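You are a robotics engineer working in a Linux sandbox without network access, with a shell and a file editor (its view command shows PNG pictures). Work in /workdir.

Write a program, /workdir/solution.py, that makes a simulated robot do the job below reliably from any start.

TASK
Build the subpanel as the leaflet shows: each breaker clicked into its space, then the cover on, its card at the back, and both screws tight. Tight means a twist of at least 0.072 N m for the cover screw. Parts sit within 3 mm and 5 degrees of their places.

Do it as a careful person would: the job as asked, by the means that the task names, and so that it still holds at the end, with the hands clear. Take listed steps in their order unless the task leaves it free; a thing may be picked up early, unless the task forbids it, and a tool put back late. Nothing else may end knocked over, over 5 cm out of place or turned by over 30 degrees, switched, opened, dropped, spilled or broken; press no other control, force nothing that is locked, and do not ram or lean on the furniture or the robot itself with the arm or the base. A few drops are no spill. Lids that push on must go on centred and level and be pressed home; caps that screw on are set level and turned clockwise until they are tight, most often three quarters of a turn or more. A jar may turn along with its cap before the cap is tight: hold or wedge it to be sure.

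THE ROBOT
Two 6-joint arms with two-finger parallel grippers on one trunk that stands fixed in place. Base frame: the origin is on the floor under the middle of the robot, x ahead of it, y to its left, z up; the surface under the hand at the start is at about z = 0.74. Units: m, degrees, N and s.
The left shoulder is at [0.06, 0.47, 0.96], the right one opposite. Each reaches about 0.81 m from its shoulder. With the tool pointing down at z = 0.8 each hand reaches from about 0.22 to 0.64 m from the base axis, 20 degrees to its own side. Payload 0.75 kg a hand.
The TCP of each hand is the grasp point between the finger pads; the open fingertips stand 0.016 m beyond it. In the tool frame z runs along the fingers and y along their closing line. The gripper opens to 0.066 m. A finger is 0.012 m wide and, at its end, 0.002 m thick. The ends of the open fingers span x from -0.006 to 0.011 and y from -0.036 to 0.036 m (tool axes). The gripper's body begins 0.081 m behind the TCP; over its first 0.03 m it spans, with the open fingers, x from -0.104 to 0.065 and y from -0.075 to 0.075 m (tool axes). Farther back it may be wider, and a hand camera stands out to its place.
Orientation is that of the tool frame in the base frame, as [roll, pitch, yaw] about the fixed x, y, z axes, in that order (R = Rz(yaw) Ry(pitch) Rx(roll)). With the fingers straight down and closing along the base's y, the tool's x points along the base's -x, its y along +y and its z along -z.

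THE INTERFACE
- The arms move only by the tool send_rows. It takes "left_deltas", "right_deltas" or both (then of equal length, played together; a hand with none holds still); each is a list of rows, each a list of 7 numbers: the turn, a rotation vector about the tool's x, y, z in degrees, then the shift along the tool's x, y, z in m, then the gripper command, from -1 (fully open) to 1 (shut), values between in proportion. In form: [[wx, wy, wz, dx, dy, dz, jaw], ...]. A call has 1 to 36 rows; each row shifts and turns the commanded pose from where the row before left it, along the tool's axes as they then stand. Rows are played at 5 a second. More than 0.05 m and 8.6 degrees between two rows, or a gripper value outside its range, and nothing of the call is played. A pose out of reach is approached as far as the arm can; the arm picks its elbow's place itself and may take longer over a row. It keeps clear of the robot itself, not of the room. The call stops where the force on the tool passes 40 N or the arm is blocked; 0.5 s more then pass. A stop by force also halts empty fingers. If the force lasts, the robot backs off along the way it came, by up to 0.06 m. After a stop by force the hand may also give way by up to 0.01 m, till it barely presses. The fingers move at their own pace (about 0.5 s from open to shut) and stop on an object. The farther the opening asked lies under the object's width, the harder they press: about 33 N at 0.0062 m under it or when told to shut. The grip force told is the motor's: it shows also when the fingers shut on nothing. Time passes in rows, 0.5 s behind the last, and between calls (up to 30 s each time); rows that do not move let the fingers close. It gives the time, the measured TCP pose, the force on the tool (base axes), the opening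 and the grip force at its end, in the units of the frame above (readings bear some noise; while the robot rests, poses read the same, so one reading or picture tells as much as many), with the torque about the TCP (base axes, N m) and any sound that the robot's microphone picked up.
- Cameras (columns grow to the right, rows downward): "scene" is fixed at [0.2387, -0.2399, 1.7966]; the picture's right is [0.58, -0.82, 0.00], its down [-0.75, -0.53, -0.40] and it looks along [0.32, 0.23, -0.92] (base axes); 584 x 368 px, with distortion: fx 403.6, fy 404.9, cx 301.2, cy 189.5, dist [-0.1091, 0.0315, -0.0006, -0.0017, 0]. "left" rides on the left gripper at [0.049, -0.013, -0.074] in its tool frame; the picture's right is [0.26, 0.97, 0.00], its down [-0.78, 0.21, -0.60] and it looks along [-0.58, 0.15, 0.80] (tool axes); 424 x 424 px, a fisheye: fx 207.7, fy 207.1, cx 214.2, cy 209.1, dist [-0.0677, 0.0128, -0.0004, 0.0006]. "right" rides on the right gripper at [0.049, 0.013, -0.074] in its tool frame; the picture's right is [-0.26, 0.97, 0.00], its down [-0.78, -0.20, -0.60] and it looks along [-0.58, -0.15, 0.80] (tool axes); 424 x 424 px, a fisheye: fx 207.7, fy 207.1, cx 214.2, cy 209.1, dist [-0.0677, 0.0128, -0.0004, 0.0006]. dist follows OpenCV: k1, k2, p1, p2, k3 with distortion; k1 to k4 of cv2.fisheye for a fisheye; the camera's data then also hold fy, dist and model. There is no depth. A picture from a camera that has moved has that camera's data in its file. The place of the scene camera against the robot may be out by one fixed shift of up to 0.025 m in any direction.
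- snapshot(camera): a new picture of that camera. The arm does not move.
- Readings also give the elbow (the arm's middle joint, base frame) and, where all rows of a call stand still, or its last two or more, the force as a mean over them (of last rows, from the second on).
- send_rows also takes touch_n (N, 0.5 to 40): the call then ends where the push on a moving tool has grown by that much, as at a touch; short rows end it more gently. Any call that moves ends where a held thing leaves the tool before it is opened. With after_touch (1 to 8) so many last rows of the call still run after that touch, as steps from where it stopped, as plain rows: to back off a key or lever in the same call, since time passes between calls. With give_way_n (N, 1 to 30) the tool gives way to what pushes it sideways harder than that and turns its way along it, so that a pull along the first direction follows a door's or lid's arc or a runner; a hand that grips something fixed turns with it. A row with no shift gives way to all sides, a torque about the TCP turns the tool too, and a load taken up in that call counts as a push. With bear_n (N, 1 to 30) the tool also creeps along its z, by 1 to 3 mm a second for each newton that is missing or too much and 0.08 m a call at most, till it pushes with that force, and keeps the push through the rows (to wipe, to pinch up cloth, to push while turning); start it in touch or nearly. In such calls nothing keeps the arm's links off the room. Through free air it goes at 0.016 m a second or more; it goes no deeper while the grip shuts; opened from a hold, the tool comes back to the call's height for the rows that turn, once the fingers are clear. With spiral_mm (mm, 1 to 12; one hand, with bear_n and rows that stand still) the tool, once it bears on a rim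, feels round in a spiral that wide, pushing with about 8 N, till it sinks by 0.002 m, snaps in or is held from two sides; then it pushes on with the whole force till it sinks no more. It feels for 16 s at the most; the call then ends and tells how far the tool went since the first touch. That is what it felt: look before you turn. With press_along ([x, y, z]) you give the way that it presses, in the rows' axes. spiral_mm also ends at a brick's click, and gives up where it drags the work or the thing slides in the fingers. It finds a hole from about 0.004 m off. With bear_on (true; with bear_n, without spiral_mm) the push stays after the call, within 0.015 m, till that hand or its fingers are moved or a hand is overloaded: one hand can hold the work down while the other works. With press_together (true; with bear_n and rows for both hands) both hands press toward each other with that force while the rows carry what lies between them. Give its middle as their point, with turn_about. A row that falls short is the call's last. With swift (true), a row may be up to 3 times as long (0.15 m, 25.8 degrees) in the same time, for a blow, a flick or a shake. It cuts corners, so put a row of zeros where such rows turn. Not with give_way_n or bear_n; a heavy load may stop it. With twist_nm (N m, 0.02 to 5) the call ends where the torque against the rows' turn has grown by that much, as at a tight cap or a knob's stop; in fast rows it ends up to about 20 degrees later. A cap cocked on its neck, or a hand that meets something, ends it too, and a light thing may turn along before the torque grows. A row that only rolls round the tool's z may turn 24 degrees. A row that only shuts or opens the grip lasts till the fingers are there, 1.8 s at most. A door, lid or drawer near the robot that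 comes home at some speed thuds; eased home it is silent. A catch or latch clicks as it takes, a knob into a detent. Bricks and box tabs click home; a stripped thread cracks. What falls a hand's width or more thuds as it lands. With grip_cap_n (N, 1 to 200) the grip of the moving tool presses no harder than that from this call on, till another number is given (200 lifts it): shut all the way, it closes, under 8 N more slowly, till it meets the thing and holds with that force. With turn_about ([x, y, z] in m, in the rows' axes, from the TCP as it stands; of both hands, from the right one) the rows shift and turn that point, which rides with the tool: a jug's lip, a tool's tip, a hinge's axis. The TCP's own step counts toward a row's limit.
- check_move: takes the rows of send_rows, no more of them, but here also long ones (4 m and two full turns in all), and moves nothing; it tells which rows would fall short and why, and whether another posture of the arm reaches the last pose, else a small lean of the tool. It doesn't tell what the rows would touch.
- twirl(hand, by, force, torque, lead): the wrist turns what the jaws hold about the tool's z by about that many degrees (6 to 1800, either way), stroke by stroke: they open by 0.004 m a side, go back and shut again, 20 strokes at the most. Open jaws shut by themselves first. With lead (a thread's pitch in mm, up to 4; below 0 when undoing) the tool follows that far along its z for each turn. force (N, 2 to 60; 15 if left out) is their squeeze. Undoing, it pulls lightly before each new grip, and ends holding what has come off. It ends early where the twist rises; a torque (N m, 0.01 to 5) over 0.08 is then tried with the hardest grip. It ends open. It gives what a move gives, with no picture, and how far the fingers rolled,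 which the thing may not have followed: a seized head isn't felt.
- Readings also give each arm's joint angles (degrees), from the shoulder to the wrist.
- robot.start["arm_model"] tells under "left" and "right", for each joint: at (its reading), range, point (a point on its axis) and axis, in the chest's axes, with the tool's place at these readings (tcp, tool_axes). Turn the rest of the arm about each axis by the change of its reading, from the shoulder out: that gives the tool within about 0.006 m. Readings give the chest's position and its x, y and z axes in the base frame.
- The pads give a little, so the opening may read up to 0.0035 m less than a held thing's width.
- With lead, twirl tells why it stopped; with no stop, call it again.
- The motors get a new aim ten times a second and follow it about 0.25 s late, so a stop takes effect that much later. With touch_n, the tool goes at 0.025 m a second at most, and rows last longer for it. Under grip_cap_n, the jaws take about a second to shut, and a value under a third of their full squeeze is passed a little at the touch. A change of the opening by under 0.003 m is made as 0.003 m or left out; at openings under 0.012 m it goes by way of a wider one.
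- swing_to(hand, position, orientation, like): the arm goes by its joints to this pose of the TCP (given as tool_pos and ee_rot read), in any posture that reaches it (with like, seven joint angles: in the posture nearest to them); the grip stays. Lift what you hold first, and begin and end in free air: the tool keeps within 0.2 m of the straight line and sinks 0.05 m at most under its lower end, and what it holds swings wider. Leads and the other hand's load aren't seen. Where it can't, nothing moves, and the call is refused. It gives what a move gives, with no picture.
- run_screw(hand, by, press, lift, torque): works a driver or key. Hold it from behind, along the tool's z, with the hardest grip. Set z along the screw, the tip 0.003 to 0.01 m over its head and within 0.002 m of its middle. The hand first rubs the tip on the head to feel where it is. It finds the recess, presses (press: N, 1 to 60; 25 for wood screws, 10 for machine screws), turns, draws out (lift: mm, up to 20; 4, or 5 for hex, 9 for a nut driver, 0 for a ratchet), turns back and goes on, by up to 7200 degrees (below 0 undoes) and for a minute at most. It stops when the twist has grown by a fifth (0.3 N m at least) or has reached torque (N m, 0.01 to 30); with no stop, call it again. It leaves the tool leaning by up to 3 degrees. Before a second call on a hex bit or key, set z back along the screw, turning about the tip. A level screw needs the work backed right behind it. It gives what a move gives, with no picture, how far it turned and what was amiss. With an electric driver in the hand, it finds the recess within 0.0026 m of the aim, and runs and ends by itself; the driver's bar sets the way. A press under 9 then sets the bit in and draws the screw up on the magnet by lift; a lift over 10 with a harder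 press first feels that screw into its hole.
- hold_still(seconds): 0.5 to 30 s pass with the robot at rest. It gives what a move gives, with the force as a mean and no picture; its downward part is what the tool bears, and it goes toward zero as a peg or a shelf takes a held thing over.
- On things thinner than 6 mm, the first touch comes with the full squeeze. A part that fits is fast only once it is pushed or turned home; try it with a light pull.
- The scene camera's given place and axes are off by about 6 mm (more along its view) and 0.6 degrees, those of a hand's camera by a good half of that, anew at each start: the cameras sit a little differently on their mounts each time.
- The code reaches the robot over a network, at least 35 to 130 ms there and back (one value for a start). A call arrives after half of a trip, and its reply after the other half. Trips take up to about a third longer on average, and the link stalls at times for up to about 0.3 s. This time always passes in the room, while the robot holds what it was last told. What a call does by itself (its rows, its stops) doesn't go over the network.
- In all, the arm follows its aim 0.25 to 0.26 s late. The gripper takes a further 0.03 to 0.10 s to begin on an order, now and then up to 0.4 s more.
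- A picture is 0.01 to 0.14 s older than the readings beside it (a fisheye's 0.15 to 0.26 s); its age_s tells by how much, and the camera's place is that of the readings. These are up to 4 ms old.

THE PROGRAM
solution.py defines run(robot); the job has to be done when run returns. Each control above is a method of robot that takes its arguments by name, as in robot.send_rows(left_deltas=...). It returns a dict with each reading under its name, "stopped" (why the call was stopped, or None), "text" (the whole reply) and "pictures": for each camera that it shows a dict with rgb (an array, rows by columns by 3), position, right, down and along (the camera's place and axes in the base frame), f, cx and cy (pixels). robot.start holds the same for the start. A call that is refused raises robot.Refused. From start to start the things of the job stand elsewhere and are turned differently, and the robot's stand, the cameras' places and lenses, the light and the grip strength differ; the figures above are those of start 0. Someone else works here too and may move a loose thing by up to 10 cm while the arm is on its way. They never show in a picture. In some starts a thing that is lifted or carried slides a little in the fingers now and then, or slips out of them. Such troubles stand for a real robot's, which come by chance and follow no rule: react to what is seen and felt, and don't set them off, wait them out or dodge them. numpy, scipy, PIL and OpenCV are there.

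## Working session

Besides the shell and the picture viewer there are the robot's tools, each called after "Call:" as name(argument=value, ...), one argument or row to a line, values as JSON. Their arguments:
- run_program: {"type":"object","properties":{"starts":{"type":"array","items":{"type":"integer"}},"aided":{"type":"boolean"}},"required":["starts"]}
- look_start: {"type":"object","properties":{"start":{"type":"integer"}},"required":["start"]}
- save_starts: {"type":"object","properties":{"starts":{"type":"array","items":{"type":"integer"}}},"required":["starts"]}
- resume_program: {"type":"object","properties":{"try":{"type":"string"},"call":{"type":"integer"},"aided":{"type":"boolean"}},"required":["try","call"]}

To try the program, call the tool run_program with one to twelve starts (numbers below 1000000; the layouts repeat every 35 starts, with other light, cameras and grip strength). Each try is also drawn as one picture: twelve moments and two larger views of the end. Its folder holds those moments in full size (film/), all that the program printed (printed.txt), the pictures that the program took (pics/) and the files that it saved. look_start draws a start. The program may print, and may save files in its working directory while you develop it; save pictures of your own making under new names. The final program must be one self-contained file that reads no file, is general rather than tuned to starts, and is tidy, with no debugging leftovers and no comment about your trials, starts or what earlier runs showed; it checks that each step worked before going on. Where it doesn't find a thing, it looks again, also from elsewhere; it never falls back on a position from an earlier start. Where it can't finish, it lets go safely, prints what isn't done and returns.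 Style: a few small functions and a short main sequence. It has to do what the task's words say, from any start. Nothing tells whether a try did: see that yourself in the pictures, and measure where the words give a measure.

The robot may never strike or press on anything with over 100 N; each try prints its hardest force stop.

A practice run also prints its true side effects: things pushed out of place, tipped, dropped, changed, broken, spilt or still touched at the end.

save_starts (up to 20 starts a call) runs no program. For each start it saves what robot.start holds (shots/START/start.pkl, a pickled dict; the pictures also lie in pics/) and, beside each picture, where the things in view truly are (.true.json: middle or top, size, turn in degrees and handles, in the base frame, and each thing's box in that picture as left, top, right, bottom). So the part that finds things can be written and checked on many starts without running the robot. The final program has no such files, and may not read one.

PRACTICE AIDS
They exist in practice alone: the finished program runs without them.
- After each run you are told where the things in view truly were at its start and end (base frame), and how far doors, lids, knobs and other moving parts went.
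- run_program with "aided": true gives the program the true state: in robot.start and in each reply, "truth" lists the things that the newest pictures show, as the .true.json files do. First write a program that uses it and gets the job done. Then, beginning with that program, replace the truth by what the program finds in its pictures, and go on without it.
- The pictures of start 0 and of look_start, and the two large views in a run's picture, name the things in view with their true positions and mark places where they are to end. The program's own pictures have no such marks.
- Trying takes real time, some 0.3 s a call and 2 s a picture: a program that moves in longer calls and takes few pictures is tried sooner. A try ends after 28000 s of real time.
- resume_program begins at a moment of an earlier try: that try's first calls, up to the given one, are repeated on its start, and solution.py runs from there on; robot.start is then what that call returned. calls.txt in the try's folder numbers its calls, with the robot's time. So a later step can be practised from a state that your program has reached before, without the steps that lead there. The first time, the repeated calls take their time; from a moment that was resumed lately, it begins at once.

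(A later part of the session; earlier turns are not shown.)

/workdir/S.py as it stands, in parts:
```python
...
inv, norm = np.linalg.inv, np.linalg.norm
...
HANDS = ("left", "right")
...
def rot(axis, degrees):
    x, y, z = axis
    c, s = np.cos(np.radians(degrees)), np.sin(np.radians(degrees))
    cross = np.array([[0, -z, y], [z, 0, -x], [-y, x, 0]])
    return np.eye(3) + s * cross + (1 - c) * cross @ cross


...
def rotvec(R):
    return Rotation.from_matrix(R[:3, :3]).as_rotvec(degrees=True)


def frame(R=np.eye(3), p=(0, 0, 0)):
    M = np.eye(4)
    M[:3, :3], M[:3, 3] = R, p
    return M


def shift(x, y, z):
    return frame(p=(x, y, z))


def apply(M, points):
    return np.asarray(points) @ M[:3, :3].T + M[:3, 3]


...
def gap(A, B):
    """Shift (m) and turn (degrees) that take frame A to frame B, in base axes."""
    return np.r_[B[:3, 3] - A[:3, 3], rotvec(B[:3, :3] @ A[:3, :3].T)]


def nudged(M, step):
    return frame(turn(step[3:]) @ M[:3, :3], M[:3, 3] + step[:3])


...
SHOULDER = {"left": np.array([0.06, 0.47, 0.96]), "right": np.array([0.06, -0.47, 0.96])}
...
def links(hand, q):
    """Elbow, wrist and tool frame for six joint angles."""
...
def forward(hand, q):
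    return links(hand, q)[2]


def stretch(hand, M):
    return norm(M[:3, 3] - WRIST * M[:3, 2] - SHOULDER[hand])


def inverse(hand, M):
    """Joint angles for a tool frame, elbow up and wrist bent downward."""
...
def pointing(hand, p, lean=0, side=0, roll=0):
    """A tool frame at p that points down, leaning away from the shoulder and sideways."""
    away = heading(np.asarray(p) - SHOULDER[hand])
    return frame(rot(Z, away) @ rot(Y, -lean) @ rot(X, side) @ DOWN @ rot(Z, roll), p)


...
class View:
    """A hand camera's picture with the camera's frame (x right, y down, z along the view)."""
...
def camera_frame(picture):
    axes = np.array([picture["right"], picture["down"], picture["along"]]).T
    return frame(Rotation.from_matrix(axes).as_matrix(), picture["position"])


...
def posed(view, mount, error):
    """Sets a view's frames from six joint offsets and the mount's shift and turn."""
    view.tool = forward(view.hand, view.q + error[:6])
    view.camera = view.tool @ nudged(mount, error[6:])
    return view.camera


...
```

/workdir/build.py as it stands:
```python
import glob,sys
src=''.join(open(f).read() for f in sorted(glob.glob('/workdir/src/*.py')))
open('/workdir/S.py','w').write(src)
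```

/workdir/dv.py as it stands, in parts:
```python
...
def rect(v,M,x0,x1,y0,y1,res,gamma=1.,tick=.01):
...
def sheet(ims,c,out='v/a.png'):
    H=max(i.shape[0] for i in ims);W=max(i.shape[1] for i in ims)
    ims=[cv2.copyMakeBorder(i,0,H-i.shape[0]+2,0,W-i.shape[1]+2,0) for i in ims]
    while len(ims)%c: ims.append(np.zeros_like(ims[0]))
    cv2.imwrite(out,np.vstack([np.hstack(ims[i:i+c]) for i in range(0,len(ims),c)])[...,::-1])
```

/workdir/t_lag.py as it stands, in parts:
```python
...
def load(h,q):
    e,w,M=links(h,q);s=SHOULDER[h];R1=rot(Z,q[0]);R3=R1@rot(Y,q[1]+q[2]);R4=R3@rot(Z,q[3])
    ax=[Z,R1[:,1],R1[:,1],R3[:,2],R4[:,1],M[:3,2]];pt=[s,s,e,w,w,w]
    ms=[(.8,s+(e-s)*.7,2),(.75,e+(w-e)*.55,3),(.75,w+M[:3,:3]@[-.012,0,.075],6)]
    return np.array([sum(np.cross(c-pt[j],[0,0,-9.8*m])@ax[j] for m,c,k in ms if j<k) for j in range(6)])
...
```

View /workdir/v/a.png

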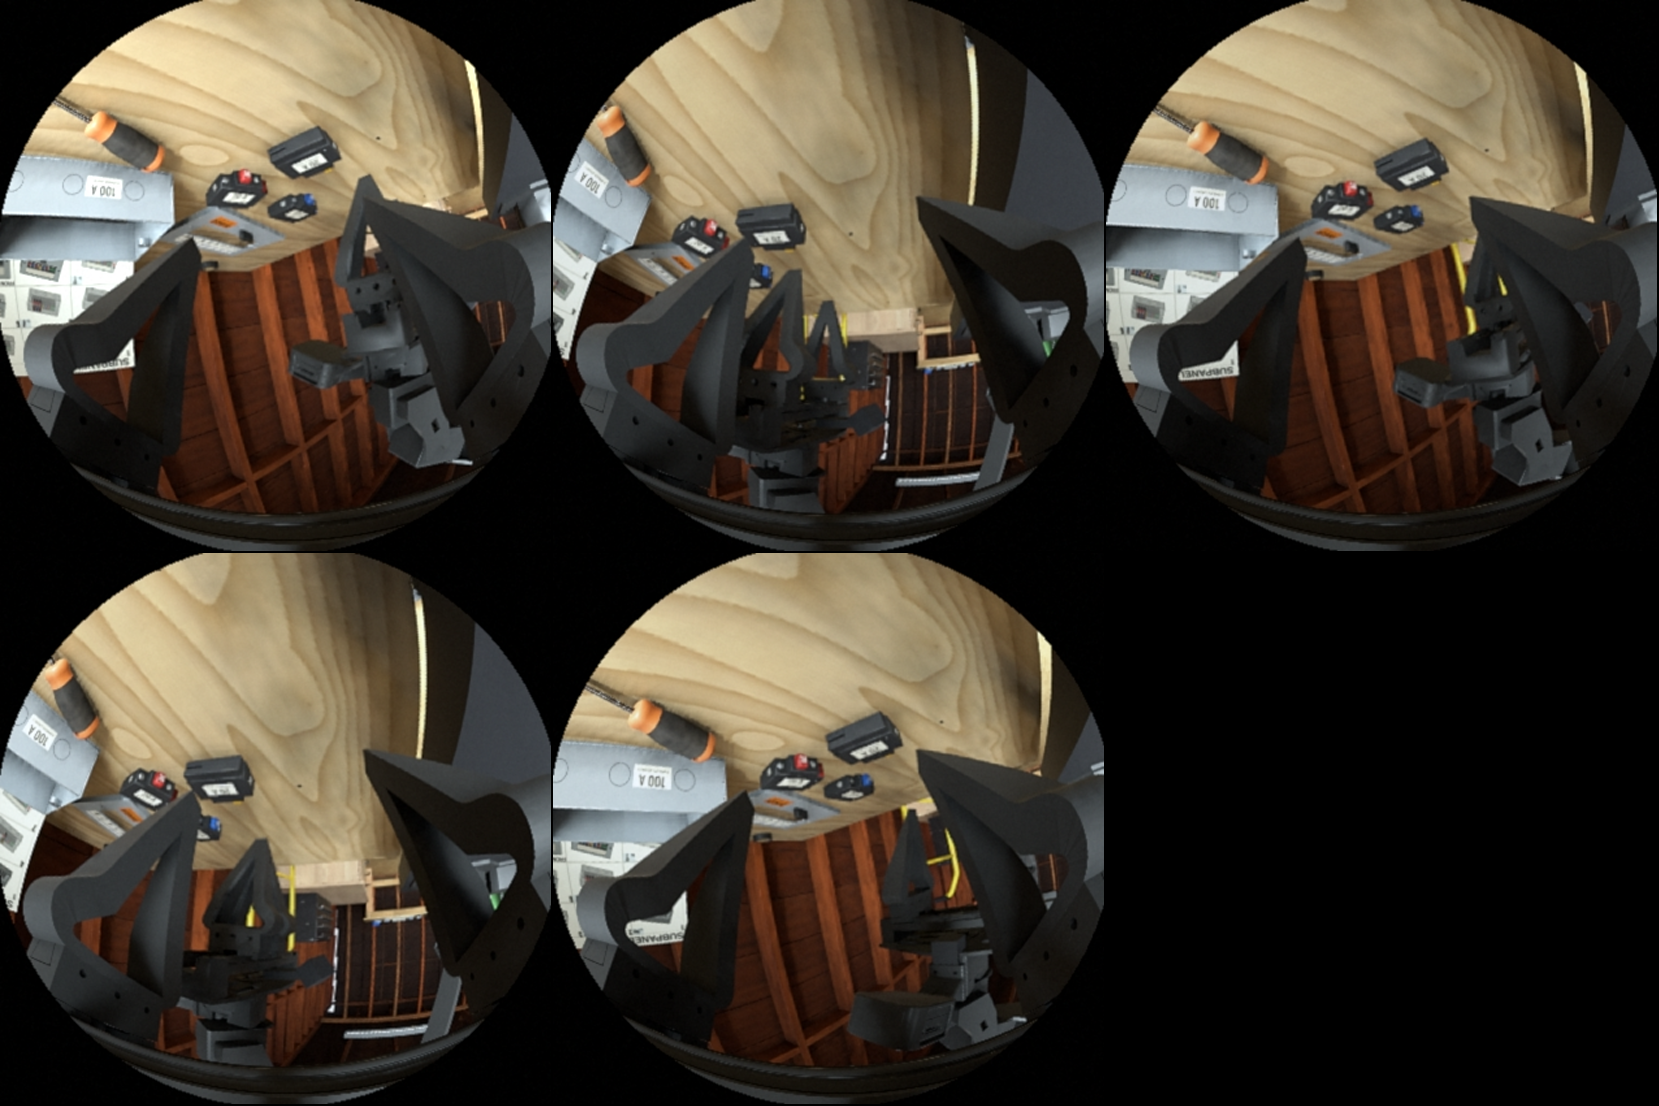

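```bash
cd /workdir && cat > t1.py <<'E'
from dv import *
D,V=pickle.load(open('runs/007_start0/log.pkl','rb'))
ims=[]
for i,y in ((11,-.034),(13,0),(14,0)):
    v=V[i];T=v.other
    c=apply(inv(T),v.camera[:3,3]);print(c)
    M=T@frame(np.array([X,-Z,Y]).T,[0,y,0])
    ims.append(rect(v,M,-.125,.085,-.03,.22,.0005,.6))
v=V[15];T=v.other;print(apply(inv(T),v.camera[:3,3]),v.ow)
ims.append(rect(v,T@frame(np.array([Y,-Z,-X]).T,[0,0,0]),-.105,.105,-.03,.22,.0005,.6))
sheet(ims,4)
E
python3 t1.py
```

```text
[ 0.054  -0.2037 -0.0708]
[ 0.0553 -0.199  -0.0596]
[ 0.0874 -0.1805 -0.0605]
[-0.1883 -0.0893 -0.0295] 0.0659
```

View /workdir/v/a.png

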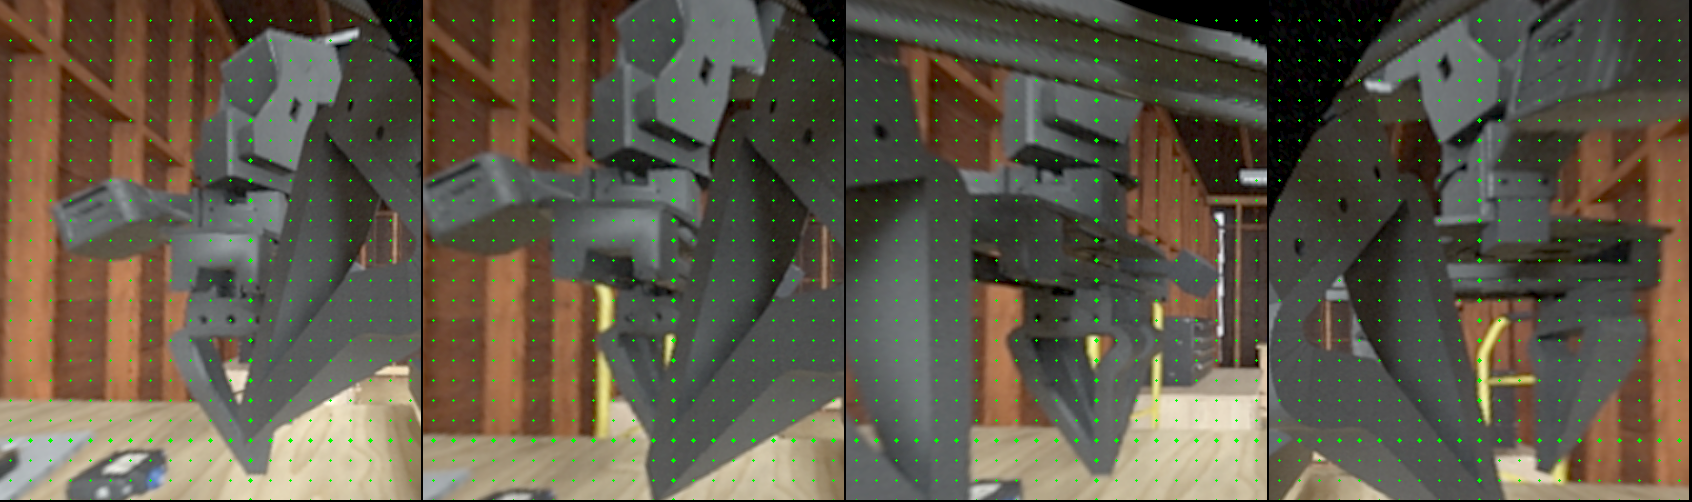

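```bash
cd /workdir
python3 t_lag.py; cat > t1.py <<'E'
from dv import *
import json
ims=[]
for s in range(35):
    im=np.full((260,170,3),255,np.uint8)
    P=lambda p:(np.array([(0.62-p[1])*200,(0.95-p[0])*200]))
    im=np.full((160,260,3),255,np.uint8)
    th=json.load(open(f'shots/{s}/pics/000_scene.true.json'))['things']
    for t in th:
        sx,sy,sz=t['size'];n=t['name']
        if 'breaker' in n and t['tilt']>45: sx=sz
        c=np.array([[1,1,0],[1,-1,0],[-1,-1,0],[-1,1,0]])*[sx/2,sy/2,0]@rot(Z,t['yaw']).T+t['centre']
        col={'panel cover':(150,150,150),'double breaker':(0,160,0),'single breaker':(255,0,0) if t['tilt']>45 else (255,0,255),'panel screwdriver':(255,140,0),'subpanel box':(0,0,255)}.get(n,(0,0,0))
        cv2.polylines(im,[np.array([P(p) for p in c]).round().astype(np.int32)],True,col)
    c=np.array([[.34,.005],[.5,.005],[.5,-.265],[.34,-.265]]);cv2.polylines(im,[np.array([P(p) for p in c]).round().astype(np.int32)],True,(0,220,220))
    for y in(.47,-.47): cv2.circle(im,tuple(P([.06,y]).astype(int).tolist()),118,(220,220,220))
    cv2.putText(im,str(s),(2,12),0,.4,(0,0,0));ims.append(im)
sheet(ims,6)
E
python3 t1.py
```

```text
left 0 [-0.19  0.    0.11  0.  ] 0.2 [np.float64(0.03), np.float64(-0.06), np.float64(0.03)]
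right 0 [0.17 0.   0.04 0.  ] 0.25 [np.float64(-0.04), np.float64(-0.01), np.float64(0.05)]
left 1 [ 0.36 -0.13  0.81  0.03] 0.23 [np.float64(0.06), np.float64(0.02), np.float64(-0.08)]
right 1 [ 0.49 -0.11  0.6   0.05] 0.3 [np.float64(0.05), np.float64(-0.03), np.float64(-0.03)]
left 2 [ 0.32 -0.11  0.    0.09] 0.43 [np.float64(-0.04), np.float64(-0.1), np.float64(0.14)]
right 2 [-0.13 -0.04  0.97 -0.15] 0.29 [np.float64(0.02), np.float64(-0.01), np.float64(-0.01)]
left 3 [0.33 0.28 0.15 0.12] 0.34 [np.float64(-0.13), np.float64(0.2), np.float64(-0.07)]
right 3 [-0.24  0.23  0.33 -0.55] 0.41 [np.float64(0.08), np.float64(0.06), np.float64(-0.14)]
left 4 [-0.08  0.27  0.31  0.41] 0.31 [np.float64(0.04), np.float64(0.08), np.float64(-0.12)]
right 4 [ 0.02 -0.21  0.22  0.86] 0.27 [np.float64(0.07), np.float64(-0.07), np.float64(-0.0)]
left 5 [-0.27 -2.19  0.12  2.9 ] 0.31 [np.float64(0.03), np.float64(-0.1), np.float64(0.06)]
right 5 [ 0.2   3.49  0.19 -1.48] 0.39 [np.float64(-0.03), np.float64(-0.1), np.float64(0.14)]
```

View /workdir/v/a.png

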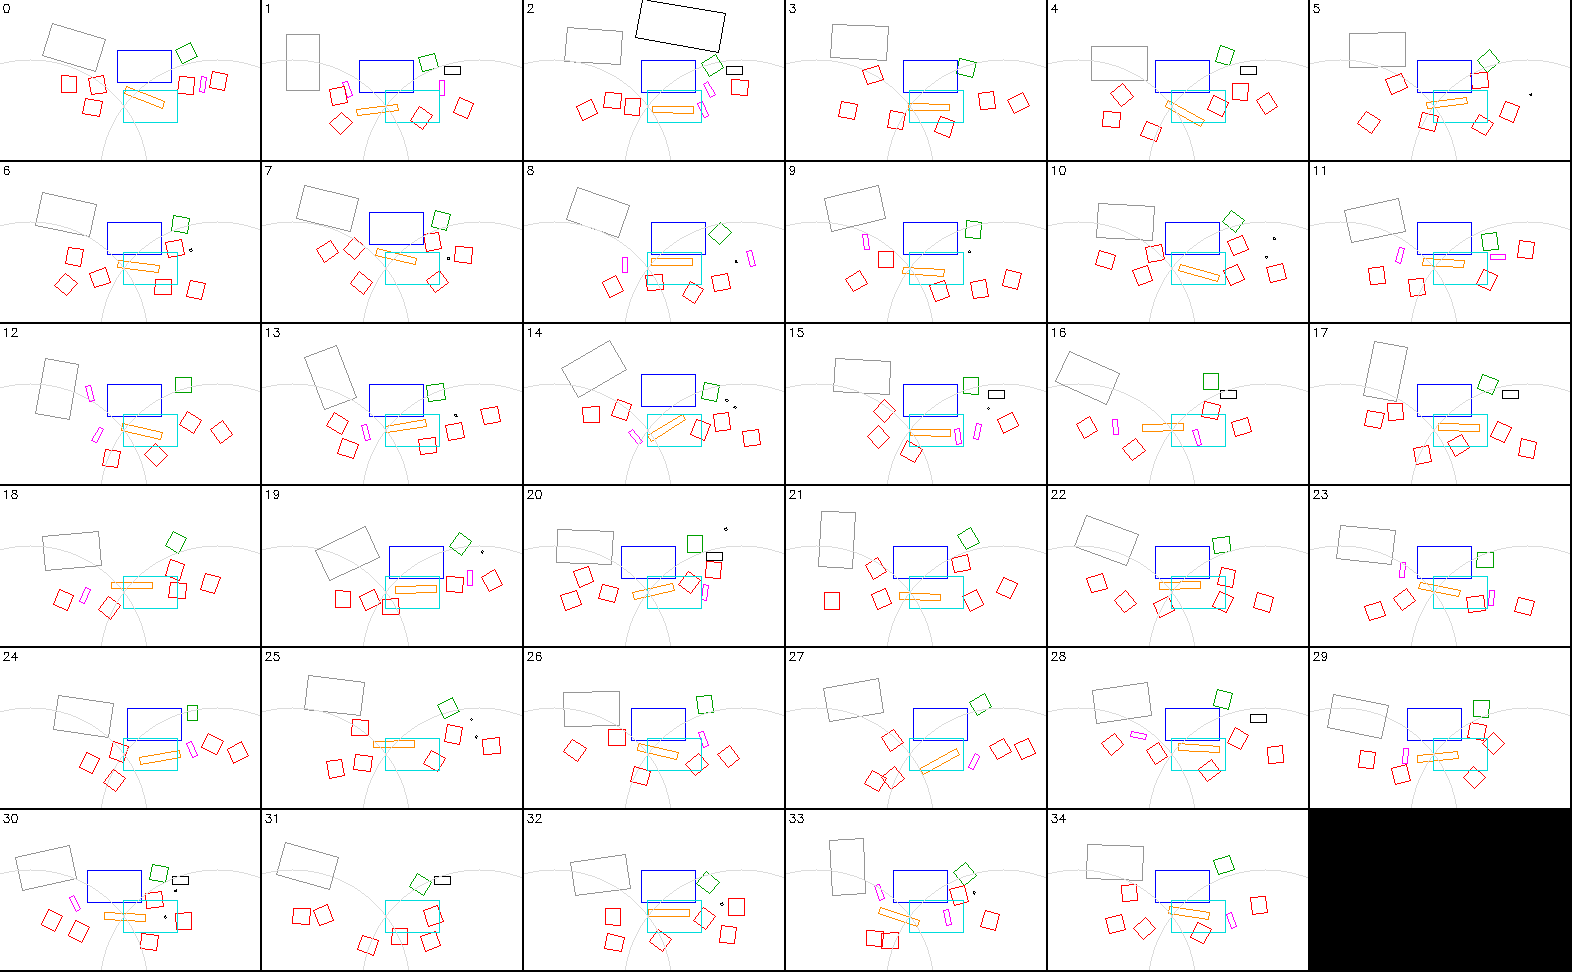

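```bash
cd /workdir && cat > src/b_arm.py <<'E'


# ---------------------------------------------------------------- arm control

OPEN = 0.066
POSE_WEIGHT = np.array([1000, 1000, 1000, 0.6, 0.6, 0.6])
JOINT_SETS = np.array(list(itertools.product((0.0, 1.0), repeat=6)))


def read_pose(reply, hand):
    angles = Rotation.from_euler("xyz", reply[hand + "_ee_rot"], degrees=True)
    return frame(angles.as_matrix(), reply[hand + "_tool_pos"])


def read_joints(reply, hand):
    return inverse(hand, read_pose(reply, hand))


def lag(hand, q, side):
    """How far a joint's command has to lead it, against gravity and friction, when it turns to that side."""
    elbow, wrist, tool = links(hand, q)
    out = rot(Z, q[0])[:, 0]
    masses = np.array([0.3 * SHOULDER[hand] + 0.7 * elbow, 0.45 * elbow + 0.55 * wrist,
                       wrist + 0.075 * tool[:3, 2]]) @ out
    shoulder = 7.5 * np.sum(masses - SHOULDER[hand] @ out)
    forearm = 7.5 * np.sum(masses[1:] - elbow @ out)
    sag = np.array([0, -0.17 * shoulder, -0.12 * forearm, 0, 0, 0])
    return sag + side * np.array([0.17, 0.2 + 0.11 * abs(shoulder), 0.43, 0.21, 0.26, 0.2])


def between(A, B, step=0.01, degrees=3):
    """Frames on the straight way from A to B."""
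    way = gap(A, B)
    count = int(max(norm(way[:3]) / step, norm(way[3:]) / degrees)) + 1
    return [nudged(A, way * k / count) for k in range(1, count + 1)]


class Arm:
    """One arm: `tool` is its true tool frame, `q` its joints as read and `command` what its motors were told."""

    def __init__(self, robot, hand):
        self.robot, self.hand, self.jaw = robot, hand, -1.0
        self.mount = inv(read_pose(robot.start, hand)) @ camera_frame(robot.start["pictures"][hand])
        self.error, self.bias, self.side = np.zeros(12), np.zeros(6), np.ones(6)
        self.take(robot.start)
        self.command = self.q

    def take(self, reply):
        self.reply = reply
        self.q = read_joints(reply, self.hand)
        self.opening = reply[self.hand + "_width"]
        self.force = np.array(reply[self.hand + "_contact_force"])
        return reply

    @property
    def tool(self):
        return forward(self.hand, self.q + self.error[:6])

    def joints_for(self, M):
        return inverse(self.hand, M) - self.error[:6]

    def sync(self):
        """Sets the command outright, after a call that has changed it by an unknown amount."""
        self.command = self.q + lag(self.hand, self.q, self.side) + self.bias
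        M = forward(self.hand, self.command)
        angles = Rotation.from_matrix(M[:3, :3]).as_euler("xyz", degrees=True)
        mirror = [-1, 1, 1, 1, -1, 1, -1] if self.hand == "left" else 1
        self.take(self.robot.swing_to(hand=self.hand, position=M[:3, 3].tolist(), orientation=angles.tolist(),
                                      like=(np.insert(self.command, 2, 0) * mirror).tolist()))

    def send(self, commands, **options):
        """Plays joint commands as rows; False if the call was stopped."""
        rows, last = [], forward(self.hand, self.command)
        for q in commands:
            for M in between(last, forward(self.hand, q), 0.048, 8.4):
                step, last = inv(last) @ M, M
                rows.append((np.r_[rotvec(step), step[:3, 3], self.jaw].tolist(), M))
        for first in range(0, len(rows), 36):
            steps, frames = zip(*rows[first:first + 36])
            self.take(self.robot.send_rows(**{self.hand + "_deltas": list(steps)}, **options))
            self.command = inverse(self.hand, frames[-1])
            if self.reply["stopped"] or "out of reach" in self.reply["text"]:
                self.command = self.q + lag(self.hand, self.q, self.side) + self.bias
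                return False
        return True

    def follow(self, path, free=True, **options):
        """Takes the joints along a path. In free air it also learns what is left of their lag."""
        commands, at, run = [self.command], self.q.copy(), np.zeros(6)
        for q in path:
            moving = abs(q - at) > 0.04
            side = np.where(moving, np.sign(q - at), self.side)
            run = run * (side == self.side) + moving * abs(q - at)
            at, self.side = np.where(moving, q, at), side
            commands.append(np.where(moving, q + lag(self.hand, q, side) + self.bias, commands[-1]))
        done = self.send(commands[1:], **options)
        if done and free:
            self.bias += np.where(run > 0.04, 0.5, 0) * np.clip(at - self.q, -0.6, 0.6)
        return done

    def line(self, M, step=0.01, **options):
        return self.follow([self.joints_for(F) for F in between(self.tool, M, step, 300 * step)], **options)

    def settle(self, M, within=0.5, tries=8):
        """Brings the tool to within so many mm of a frame, turning as few of the sticky joints as will do."""
        for _ in range(tries):
            miss = gap(self.tool, M) * POSE_WEIGHT
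            if norm(miss[:3]) < within and norm(miss[3:]) < 0.8:
                break
            q = self.q + self.error[:6]
            J = np.array([gap(self.tool, forward(self.hand, q + d)) for d in np.eye(6) * 0.01]).T * 100
            J *= POSE_WEIGHT[:, None]
            steps = np.linalg.pinv(J * JOINT_SETS[1:, None, :]) @ miss
            cost = ((steps @ J.T - miss) ** 2).sum(1) + JOINT_SETS[1:] @ (0.1 * norm(J, axis=0)) ** 2
            self.follow([self.q + steps[cost.argmin()]])
        return norm(gap(self.tool, M)[:3]) * 1000

    def grip(self, opening, **options):
        self.jaw = 1 - 2 * opening / OPEN
        self.send([self.command] * 2, **options)
        return self.opening

    def look(self):
        picture = self.robot.snapshot(camera=self.hand)["pictures"][self.hand]
        q = inverse(self.hand, camera_frame(picture) @ inv(self.mount))
        view = View(picture, self.hand, q, self.opening)
        posed(view, self.mount, self.error)
        return view
E
python3 build.py; cat > solution.py <<'E'
import sys; sys.path.insert(0,'/workdir')
from S import *
import pickle
def run(robot):
    L,R=Arm(robot,'left'),Arm(robot,'right');D=[];rng=np.random.default_rng(1)
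    orig=Arm.follow
    def fol(a,path,**k):
        q0=a.q;r=orig(a,path,**k);D.append((tag,a.hand,q0,path[-1],a.q,a.command,a.side.copy(),a.bias.copy(),a.force,a.reply[a.hand+'_joint angles']));return r
    Arm.follow=fol
    L.sync();R.sync();tag='x';E=[]
    L.line(pointing('left',[.3,.5,1.0]),.03)
    for a in (R,L):
        for i in range(14):
            while 1:
                p=np.array([rng.uniform(.26,.68),rng.uniform(-.6,.05)*(1 if a is R else -1),rng.uniform(.92,.95)])
                M=pointing(a.hand,p,rng.uniform(-10,40),rng.uniform(-30,30),rng.uniform(-90,90));q=inverse(a.hand,M)
                if stretch(a.hand,M)<.585 and 25<q[4]<115 and abs(q[5])<160: break
            tag='go';M0=shift(0,0,.04)@M
            q1=a.joints_for(M0);n=int(abs(q1-a.q).max()/4)+1
            a.follow(np.linspace(a.q,q1,n+1)[1:]);e0=gap(a.tool,M0)
            tag='line';a.line(M);e1=gap(a.tool,M);n0=len(D)
            tag='set';a.settle(M,.4);e2=gap(a.tool,M);n1=len(D)-n0
            es=[]
            for k in range(1,5):
                tag='creep';a.line(shift(0,0,-.004*k)@M);es.append(gap(a.tool,shift(0,0,-.004*k)@M))
            E.append((e0,e1,e2,n1,es))
        a.line(shift(0,0,.08)@a.tool,.02);a.line(pointing(a.hand,[.3,.5 if a is L else -.5,1.0]),.02)
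    pickle.dump((D,E),open('log.pkl','wb'))
E
```

```text
(no output)
```

Call:
run_program(
  starts=[0,1],
  aided=true,
)

```text
start 0: the program ran to its end; ended at 447 s after 377 calls; force stops 0; side effects: none; picture: runs/008_start0/film.png
truly, at the start (base frame, m): panel cover middle [0.714, 0.253, 0.756], turned -107.0 degrees; double breaker middle [0.686, -0.311, 0.765], turned -64.0 degrees; single breaker middle [0.526, 0.136, 0.752], turned 10.0 degrees; single breaker middle [0.524, -0.308, 0.752], turned -4.0 degrees; single breaker middle [0.415, 0.16, 0.752], turned -102.0 degrees; single breaker middle [0.529, -0.392, 0.782], turned -98.0 degrees; single breaker middle [0.532, 0.278, 0.752], turned -2.0 degrees; single breaker middle [0.549, -0.47, 0.752], turned 169.0 degrees; panel screwdriver middle [0.465, -0.1, 0.755], turned -112.0 degrees; subpanel box middle [0.62, -0.1, 0.777], turned -90.0 degrees
truly, at the end (base frame, m): panel cover middle [0.714, 0.253, 0.756], turned -107.0 degrees; double breaker middle [0.686, -0.311, 0.765], turned -64.0 degrees; single breaker middle [0.526, 0.136, 0.752], turned 10.0 degrees; single breaker middle [0.524, -0.308, 0.752], turned -4.0 degrees; single breaker middle [0.415, 0.16, 0.752], turned -102.0 degrees; single breaker middle [0.529, -0.392, 0.782], turned -98.0 degrees; single breaker middle [0.532, 0.278, 0.752], turned -2.0 degrees; single breaker middle [0.549, -0.47, 0.752], turned 169.0 degrees; cover screw holder middle [0.65, -0.43, 0.749], turned -90.0 degrees

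start 1: the program ran to its end; ended at 453 s after 372 calls; force stops 0; side effects: none; picture: runs/008_start1/film.png
truly, at the start (base frame, m): panel cover middle [0.64, 0.417, 0.756], turned 0.0 degrees; double breaker middle [0.64, -0.21, 0.765], turned 104.0 degrees; single breaker middle [0.507, 0.195, 0.782], turned -70.0 degrees; single breaker middle [0.363, -0.173, 0.752], turned 145.0 degrees; single breaker middle [0.472, 0.241, 0.752], turned 10.0 degrees; single breaker middle [0.512, -0.278, 0.782], turned -89.0 degrees; single breaker middle [0.336, 0.227, 0.752], turned -45.0 degrees; single breaker middle [0.413, -0.386, 0.752], turned 157.0 degrees; panel screwdriver middle [0.403, 0.045, 0.755], turned -83.0 degrees; subpanel box middle [0.57, 0.0, 0.777], turned -90.0 degrees; cover screw holder middle [0.6, -0.33, 0.749], turned -90.0 degrees
truly, at the end (base frame, m): panel cover middle [0.64, 0.417, 0.756], turned 0.0 degrees; double breaker middle [0.64, -0.21, 0.765], turned 104.0 degrees; single breaker middle [0.507, 0.195, 0.782], turned -70.0 degrees; single breaker middle [0.363, -0.173, 0.752], turned 145.0 degrees; single breaker middle [0.472, 0.241, 0.752], turned 10.0 degrees; single breaker middle [0.512, -0.278, 0.782], turned -89.0 degrees; single breaker middle [0.336, 0.227, 0.752], turned -45.0 degrees; single breaker middle [0.413, -0.386, 0.752], turned 157.0 degrees; cover screw holder middle [0.6, -0.33, 0.749], turned -90.0 degrees
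```

```bash
cd /workdir && cat > t1.py <<'E'
from dv import *
np.set_printoptions(precision=2)
import sys
for f in sys.argv[1:]:
    D,E=pickle.load(open(f+'/log.pkl','rb'))
    W=np.array([1000]*3+[1]*3)
    for k in range(3): print(k,'rms',np.sqrt(np.mean([(e[k]*W)**2 for e in E],0)),'max',np.max([abs(e[k]*W) for e in E],0))
    print([e[3] for e in E]); print('creep',np.sqrt(np.mean([(np.array(e[4])*W)**2 for e in E],0)))
    for h in HANDS:
      for j in range(6):
        S_=[d for d in D if d[1]==h and abs(d[3][j]-d[2][j])>.3 and d[0] in('line','creep','go')]
        ys=np.array([d[5][j]-d[4][j]-lag(h,d[4],d[6])[j] for d in S_]);sg=np.array([d[6][j] for d in S_]);L=np.array([lag(h,d[4],0)[j] for d in S_])
        A=np.c_[sg*0+1,sg,L,sg*L];c=np.linalg.lstsq(A,ys,rcond=None)[0];print(h,j,len(ys),c,(A@c-ys).std().round(2),ys.std().round(2))
E
python3 t1.py runs/008_start0 runs/008_start1
```

```text
0 rms [1.28 1.32 1.83 0.27 0.36 0.22] max [2.75 3.16 3.35 0.63 0.77 0.5 ]
1 rms [0.9  0.84 2.17 0.21 0.26 0.2 ] max [2.41 1.72 6.55 0.45 0.58 0.37]
2 rms [0.5  0.47 0.52 0.38 0.39 0.29] max [1.66 1.39 1.26 0.77 1.07 0.61]
[8, 8, 8, 8, 8, 0, 7, 8, 6, 8, 8, 8, 8, 8, 1, 8, 7, 8, 8, 8, 8, 8, 8, 8, 2, 8, 8, 8]
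creep [[0.62 0.73 1.93 0.22 0.32 0.19]
 [0.56 0.71 1.34 0.16 0.21 0.15]
 [0.56 0.57 0.94 0.19 0.13 0.18]
 [0.63 0.75 1.08 0.17 0.13 0.17]]
left 0 20 [ 0.08 -0.01  0.    0.  ] 0.21 0.21
left 1 65 [0.01 0.37 0.18 0.15] 0.17 0.29
left 2 65 [-2.04  1.22 -4.56  2.54] 0.32 0.33
left 3 53 [-0.05  0.09  0.    0.  ] 0.28 0.29
left 4 79 [0.   0.12 0.   0.  ] 0.24 0.25
left 5 58 [0.13 0.09 0.   0.  ] 0.36 0.37
right 0 24 [-0.04  0.06  0.    0.  ] 0.14 0.15
right 1 73 [-0.02  0.36  0.07  0.17] 0.17 0.23
right 2 68 [ 1.79 -1.89  4.57 -4.88] 0.23 0.24
right 3 53 [0.09 0.1  0.   0.  ] 0.29 0.31
right 4 77 [-0.01  0.09  0.    0.  ] 0.25 0.25
right 5 61 [-0.17 -0.    0.    0.  ] 0.34 0.34
0 rms [1.19 1.28 1.69 0.25 0.36 0.24] max [4.05 3.06 3.2  0.62 0.7  0.52]
1 rms [0.92 0.83 1.2  0.22 0.18 0.23] max [1.95 2.03 2.24 0.47 0.48 0.55]
2 rms [0.57 0.56 0.77 0.36 0.45 0.2 ] max [1.34 1.2  2.13 0.8  0.95 0.48]
[8, 8, 8, 8, 1, 8, 8, 6, 7, 8, 8, 8, 8, 3, 1, 8, 8, 8, 8, 6, 5, 8, 8, 8, 8, 8, 5, 8]
creep [[0.77 0.73 1.72 0.27 0.28 0.21]
 [0.64 0.6  1.08 0.17 0.18 0.17]
 [0.52 0.48 0.75 0.14 0.17 0.13]
 [0.54 0.5  0.64 0.17 0.19 0.17]]
left 0 21 [-0.01  0.    0.    0.  ] 0.16 0.16
left 1 66 [-0.4   0.38 -0.17  0.16] 0.18 0.26
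left 2 65 [1.02 0.73 2.38 1.92] 0.35 0.37
left 3 50 [-0.03  0.06  0.    0.  ] 0.29 0.3
left 4 79 [-0.04 -0.06  0.    0.  ] 0.29 0.29
left 5 54 [-0.05  0.07  0.    0.  ] 0.33 0.34
right 0 22 [-0.06  0.05  0.    0.  ] 0.19 0.19
right 1 69 [-0.11  0.29  0.13  0.09] 0.16 0.23
right 2 62 [ 0.09 -1.36 -0.04 -3.7 ] 0.18 0.22
right 3 58 [0.03 0.08 0.   0.  ] 0.24 0.26
right 4 78 [-0.01  0.06  0.    0.  ] 0.2 0.2
right 5 63 [0.   0.07 0.   0.  ] 0.32 0.33
```

```bash
cd /workdir && cat > t2.py <<'E'
from dv import *
np.set_printoptions(precision=2,floatmode='fixed',sign=' ')
D,E=pickle.load(open('runs/008_start0/log.pkl','rb'))
pc=D[13][5]
for d in D[14:45]:
    print(d[0][:3],'want',d[3]-d[2],'got',d[4]-d[2],'dc',d[5]-pc,'lag',d[5]-d[4]);pc=d[5]
E
python3 t2.py
```

```text
cre want [ 0.01  0.16  0.52 -0.13 -0.85  0.24] got [-0.04  0.14  0.16 -0.16 -0.47  0.24] dc [ 0.00  0.21  0.42 -0.21 -0.69  0.30] lag [-0.16 -0.40  0.35 -0.08 -0.76 -0.01]
go want [  3.66 -14.30   8.09  -2.09  33.42  -7.64] got [  3.85 -14.12   8.40  -2.18  32.78  -7.43] dc [  3.97 -16.22   7.93  -2.10  34.13  -8.04] lag [-0.04 -2.50 -0.12  0.00  0.59 -0.63]
lin want [-0.19  1.81  4.30 -1.01 -5.32  2.84] got [-0.26  1.30  4.74 -0.68 -5.76  2.51] dc [-0.43  3.88  4.47 -1.05 -6.19  3.34] lag [-0.22  0.07 -0.40 -0.37  0.16  0.21]
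set want [ 0.00  0.00  0.42 -0.35 -0.69  0.42] got [-0.07  0.61  0.17 -0.16 -0.19  0.51] dc [ 0.00  0.00  0.65 -0.19 -0.91  0.26] lag [-0.15 -0.53  0.08 -0.40 -0.55 -0.05]
set want [ 0.00  0.00 -0.90  0.31  0.90 -0.57] got [ 0.03 -0.03 -1.05  0.44  1.03 -0.72] dc [ 0.00  0.00 -1.89  0.82  1.67 -0.93] lag [-0.18 -0.50 -0.76 -0.02  0.09 -0.26]
set want [ 0.00  0.00  0.23 -0.24 -0.21  0.23] got [-0.03 -0.01  0.06 -0.10 -0.22 -0.11] dc [ 0.00  0.00  1.02 -0.59 -0.67  0.56] lag [-0.15 -0.49  0.20 -0.50 -0.36  0.41]
set want [ 0.00  0.00  0.16  0.00  0.00  0.25] got [ 0.01  0.06  0.13 -0.03 -0.08  0.05] dc [ 0.00 -0.00  0.08 -0.00 -0.00  0.08] lag [-0.16 -0.55  0.15 -0.47 -0.28  0.44]
set want [ 0.00  0.00  0.00  0.00  0.11  0.23] got [-0.10 -0.01  0.12 -0.03 -0.05  0.15] dc [ 0.00 -0.00  0.00  0.00  0.55  0.13] lag [-0.06 -0.54  0.03 -0.44  0.32  0.42]
set want [ 0.00  0.00 -0.23  0.30  0.25 -0.17] got [-0.04  0.06 -0.07  0.22  0.34 -0.07] dc [-0.00 -0.00 -0.98  0.72  0.16 -0.61] lag [-0.02 -0.60 -0.88  0.06  0.15 -0.11]
set want [ 0.00  0.00 -0.27  0.21  0.00 -0.20] got [ 0.01  0.02 -0.05  0.01 -0.01 -0.10] dc [-0.00  0.00 -0.19  0.17  0.00 -0.16] lag [-0.03 -0.61 -1.03  0.22  0.15 -0.18]
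set want [ 0.00  0.00 -0.23  0.15  0.00  0.00] got [ 0.00  0.03 -0.09  0.01  0.06 -0.03] dc [ 0.00  0.00 -0.11  0.05  0.00 -0.00] lag [-0.03 -0.64 -1.05  0.25  0.10 -0.15]
cre want [ 0.25  0.03  0.74 -0.82 -1.00  0.95] got [ 0.23 -0.10  0.36 -0.55 -0.72  0.91] dc [ 0.38 -0.00  1.67 -1.30 -1.43  1.37] lag [ 0.11 -0.55  0.26 -0.50 -0.62  0.31]
cre want [ 0.02  0.38  0.76 -0.39 -0.86  0.34] got [ 0.02  0.20  1.15 -0.40 -1.42  0.72] dc [ 0.00  0.75  0.57 -0.26 -0.71  0.33] lag [ 0.09 -0.00 -0.32 -0.36  0.09 -0.08]
cre want [ 0.00  0.44 -0.02 -0.13 -0.00 -0.07] got [-0.01  0.67 -0.01 -0.17  0.06 -0.18] dc [ 0.00  0.35  0.00 -0.13 -0.00 -0.28] lag [ 0.10 -0.32 -0.31 -0.32  0.04 -0.18]
cre want [ 0.01  0.04  0.35 -0.09 -0.62  0.43] got [ 0.03  0.08  0.06 -0.29 -0.33  0.42] dc [ 0.00  0.00  0.54 -0.11 -0.85  0.77] lag [ 0.08 -0.40  0.17 -0.15 -0.48  0.17]
go want [-48.81 -42.00  38.49  25.79   5.78  82.85] got [-48.72 -41.52  38.40  25.59   5.64  82.87] dc [-49.12 -42.64  38.34  26.11   6.44  82.84] lag [-0.33 -1.52  0.12  0.37  0.33  0.14]
lin want [-0.09  2.32  5.51  0.13 -8.08  0.13] got [-0.25  1.85  5.40  0.38 -7.73  0.23] dc [-0.05  3.63  5.48  0.03 -8.67  0.15] lag [-0.12  0.26  0.20  0.02 -0.61  0.06]
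set want [ 0.00  0.56  0.00  0.00 -0.18 -0.38] got [ 0.01  0.29  0.27  0.02 -0.46 -0.29] dc [ 0.00  0.33  0.00 -0.00 -0.01 -0.73] lag [-0.13  0.30 -0.07  0.00 -0.15 -0.38]
set want [ 0.00  0.00  0.00  0.00 -0.12  0.00] got [ 0.01  0.19  0.05 -0.00 -0.04 -0.09] dc [-0.00  0.00  0.00  0.00 -0.26 -0.00] lag [-0.14  0.11 -0.12  0.01 -0.37 -0.30]
set want [ 0.00 -0.21  0.00  0.00 -0.16  0.00] got [-0.02 -0.02  0.06  0.12 -0.14 -0.07] dc [ 0.00 -1.26  0.00 -0.00 -0.12  0.00] lag [-0.12 -1.14 -0.18 -0.11 -0.35 -0.23]
set want [ 0.00 -0.25  0.00 -0.13 -0.11  0.00] got [-0.04  0.02 -0.02 -0.11 -0.01  0.01] dc [ 0.00 -0.15  0.00 -0.29 -0.10  0.00] lag [-0.09 -1.31 -0.16 -0.29 -0.44 -0.24]
set want [ 0.00 -0.26  0.00  0.00  0.00  0.00] got [ 0.00 -0.01 -0.01  0.00  0.02 -0.00] dc [-0.00 -0.13  0.00  0.00 -0.00 -0.00] lag [-0.09 -1.43 -0.15 -0.29 -0.46 -0.24]
set want [ 0.00 -0.24  0.00  0.00  0.00  0.00] got [-0.13 -0.07  0.01  0.02 -0.04 -0.14] dc [ 0.00 -0.12  0.00  0.00  0.00  0.00] lag [ 0.05 -1.47 -0.16 -0.31 -0.42 -0.10]
set want [ 0.00 -0.18  0.00  0.24  0.00 -0.11] got [ 0.27 -0.23 -0.01  0.03 -0.25 -0.05] dc [ 0.00 -0.09  0.00  0.68  0.00 -0.35] lag [-0.22 -1.34 -0.15  0.34 -0.17 -0.40]
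set want [ 0.00  0.00  0.00 -0.23  0.24  0.42] got [-0.12 -0.03  0.01 -0.23  0.01  0.07] dc [ 0.00  0.00  0.00 -0.75  0.53  0.85] lag [-0.10 -1.30 -0.16 -0.18  0.36  0.38]
cre want [ 0.19  0.67  0.24 -0.11 -0.26  0.48] got [ 0.17  0.06  0.54 -0.28 -0.51  0.60] dc [ 0.42  1.71  0.55 -0.11 -0.90  0.30] lag [ 0.15  0.35 -0.15 -0.01 -0.03  0.08]
cre want [ 0.02  0.96  0.18  0.17 -0.60 -0.10] got [ 0.05  0.84  0.25  0.31 -0.68 -0.06] dc [ 0.00  0.66  0.34  0.50 -0.72 -0.44] lag [ 0.10  0.16 -0.07  0.18 -0.07 -0.30]
cre want [-0.03  0.49  0.41 -0.15 -0.77 -0.02] got [-0.02  0.35  0.41  0.03 -0.77 -0.43] dc [-0.00  0.43  0.44 -0.50 -0.81 -0.00] lag [ 0.13  0.25 -0.04 -0.35 -0.11  0.13]
cre want [-0.01  0.53  0.46 -0.19 -0.85  0.42] got [ 0.02  0.75  0.43 -0.28 -0.79  0.27] dc [-0.00  0.45  0.47 -0.10 -0.85  0.42] lag [ 0.10 -0.05 -0.00 -0.17 -0.17  0.27]
go want [-20.39   6.81 -13.35  14.63 -17.26 -26.41] got [-20.32   6.56 -12.98  14.39 -16.99 -26.16] dc [-20.68   6.86 -14.26  15.01 -17.24 -26.88] lag [-0.26  0.24 -1.29  0.44 -0.42 -0.45]
lin want [-0.07  3.58  4.09  2.85 -7.81 -3.52] got [-0.19  3.76  3.70  2.90 -7.65 -3.65] dc [-0.02  3.44  5.16  2.73 -7.67 -3.40] lag [-0.09 -0.07  0.17  0.27 -0.44 -0.19]
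```

```bash
cd /workdir && cat > solution.py <<'E'
import sys; sys.path.insert(0,'/workdir')
from S import *
import pickle
def run(robot):
    R=Arm(robot,'right');D=[]
    R.sync();a=R
    def rec(tag): D.append((tag,a.command.copy(),a.q,a.reply['t'],np.delete(a.reply['right_joint angles'],2)))
    M=pointing('right',[.42,-.2,.93]);a.line(M);rec('go')
    for k in range(3): a.take(robot.hold_still(seconds=.5));rec('hold')
    for rep in range(2):
      for d in ([0,0,-.02],[0,0,.02],[0,.02,0],[0,-.02,0]):
        M=shift(*d)@M;a.line(M);rec('go')
        for k in range(3): a.take(robot.hold_still(seconds=.5 if k<2 else 3));rec('hold')
    for k in list(range(1,31))+list(range(29,-1,-1)):
        c=a.command+np.array([.04,0,0,.08,-.08,.08])*(1 if len([d for d in D if d[0]=='st'])<30 else -1)
        a.send([c]*4);rec('st')
    pickle.dump(D,open('log.pkl','wb'))
E
cat > t2.py <<'E'
from dv import *
np.set_printoptions(precision=2,floatmode='fixed',sign=' ')
D=pickle.load(open('runs/009_start0/log.pkl','rb'))
for d in D[:36]: print(d[0][:2],d[3],'lag',d[1]-d[2],'q-ja',d[2]-d[4])
S=np.array([d[1]-d[2] for d in D[36:]])
for j in (0,3,4,5): print(j,' '.join('%d'%round(x*100) for x in S[:,j]))
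E
```

```text
(no output)
```

Call:
run_program(
  starts=[0],
  aided=true,
)

```text
start 0: the program ran to its end; ended at 151 s after 97 calls; force stops 0; side effects: none; picture: runs/009_start0/film.png
truly, at the start (base frame, m): panel cover middle [0.714, 0.253, 0.756], turned -107.0 degrees; double breaker middle [0.686, -0.311, 0.765], turned -64.0 degrees; single breaker middle [0.526, 0.136, 0.752], turned 10.0 degrees; single breaker middle [0.524, -0.308, 0.752], turned -4.0 degrees; single breaker middle [0.415, 0.16, 0.752], turned -102.0 degrees; single breaker middle [0.529, -0.392, 0.782], turned -98.0 degrees; single breaker middle [0.532, 0.278, 0.752], turned -2.0 degrees; single breaker middle [0.549, -0.47, 0.752], turned 169.0 degrees; panel screwdriver middle [0.465, -0.1, 0.755], turned -112.0 degrees; subpanel box middle [0.62, -0.1, 0.777], turned -90.0 degrees
truly, at the end (base frame, m): panel cover middle [0.714, 0.253, 0.756], turned -107.0 degrees; double breaker middle [0.686, -0.311, 0.765], turned -64.0 degrees; single breaker middle [0.526, 0.136, 0.752], turned 10.0 degrees; single breaker middle [0.524, -0.308, 0.752], turned -4.0 degrees; single breaker middle [0.415, 0.16, 0.752], turned -102.0 degrees; single breaker middle [0.529, -0.392, 0.782], turned -98.0 degrees; single breaker middle [0.532, 0.278, 0.752], turned -2.0 degrees; single breaker middle [0.549, -0.47, 0.752], turned 169.0 degrees; cover screw middle [0.743, -0.447, 0.743], turned -167.0 degrees; cover screw middle [0.61, -0.345, 0.743], turned 0.0 degrees; panel screwdriver middle [0.465, -0.1, 0.755], turned -112.0 degrees; subpanel box middle [0.62, -0.1, 0.777], turned -90.0 degrees; cover screw holder middle [0.65, -0.43, 0.749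], turned -90.0 degrees
```

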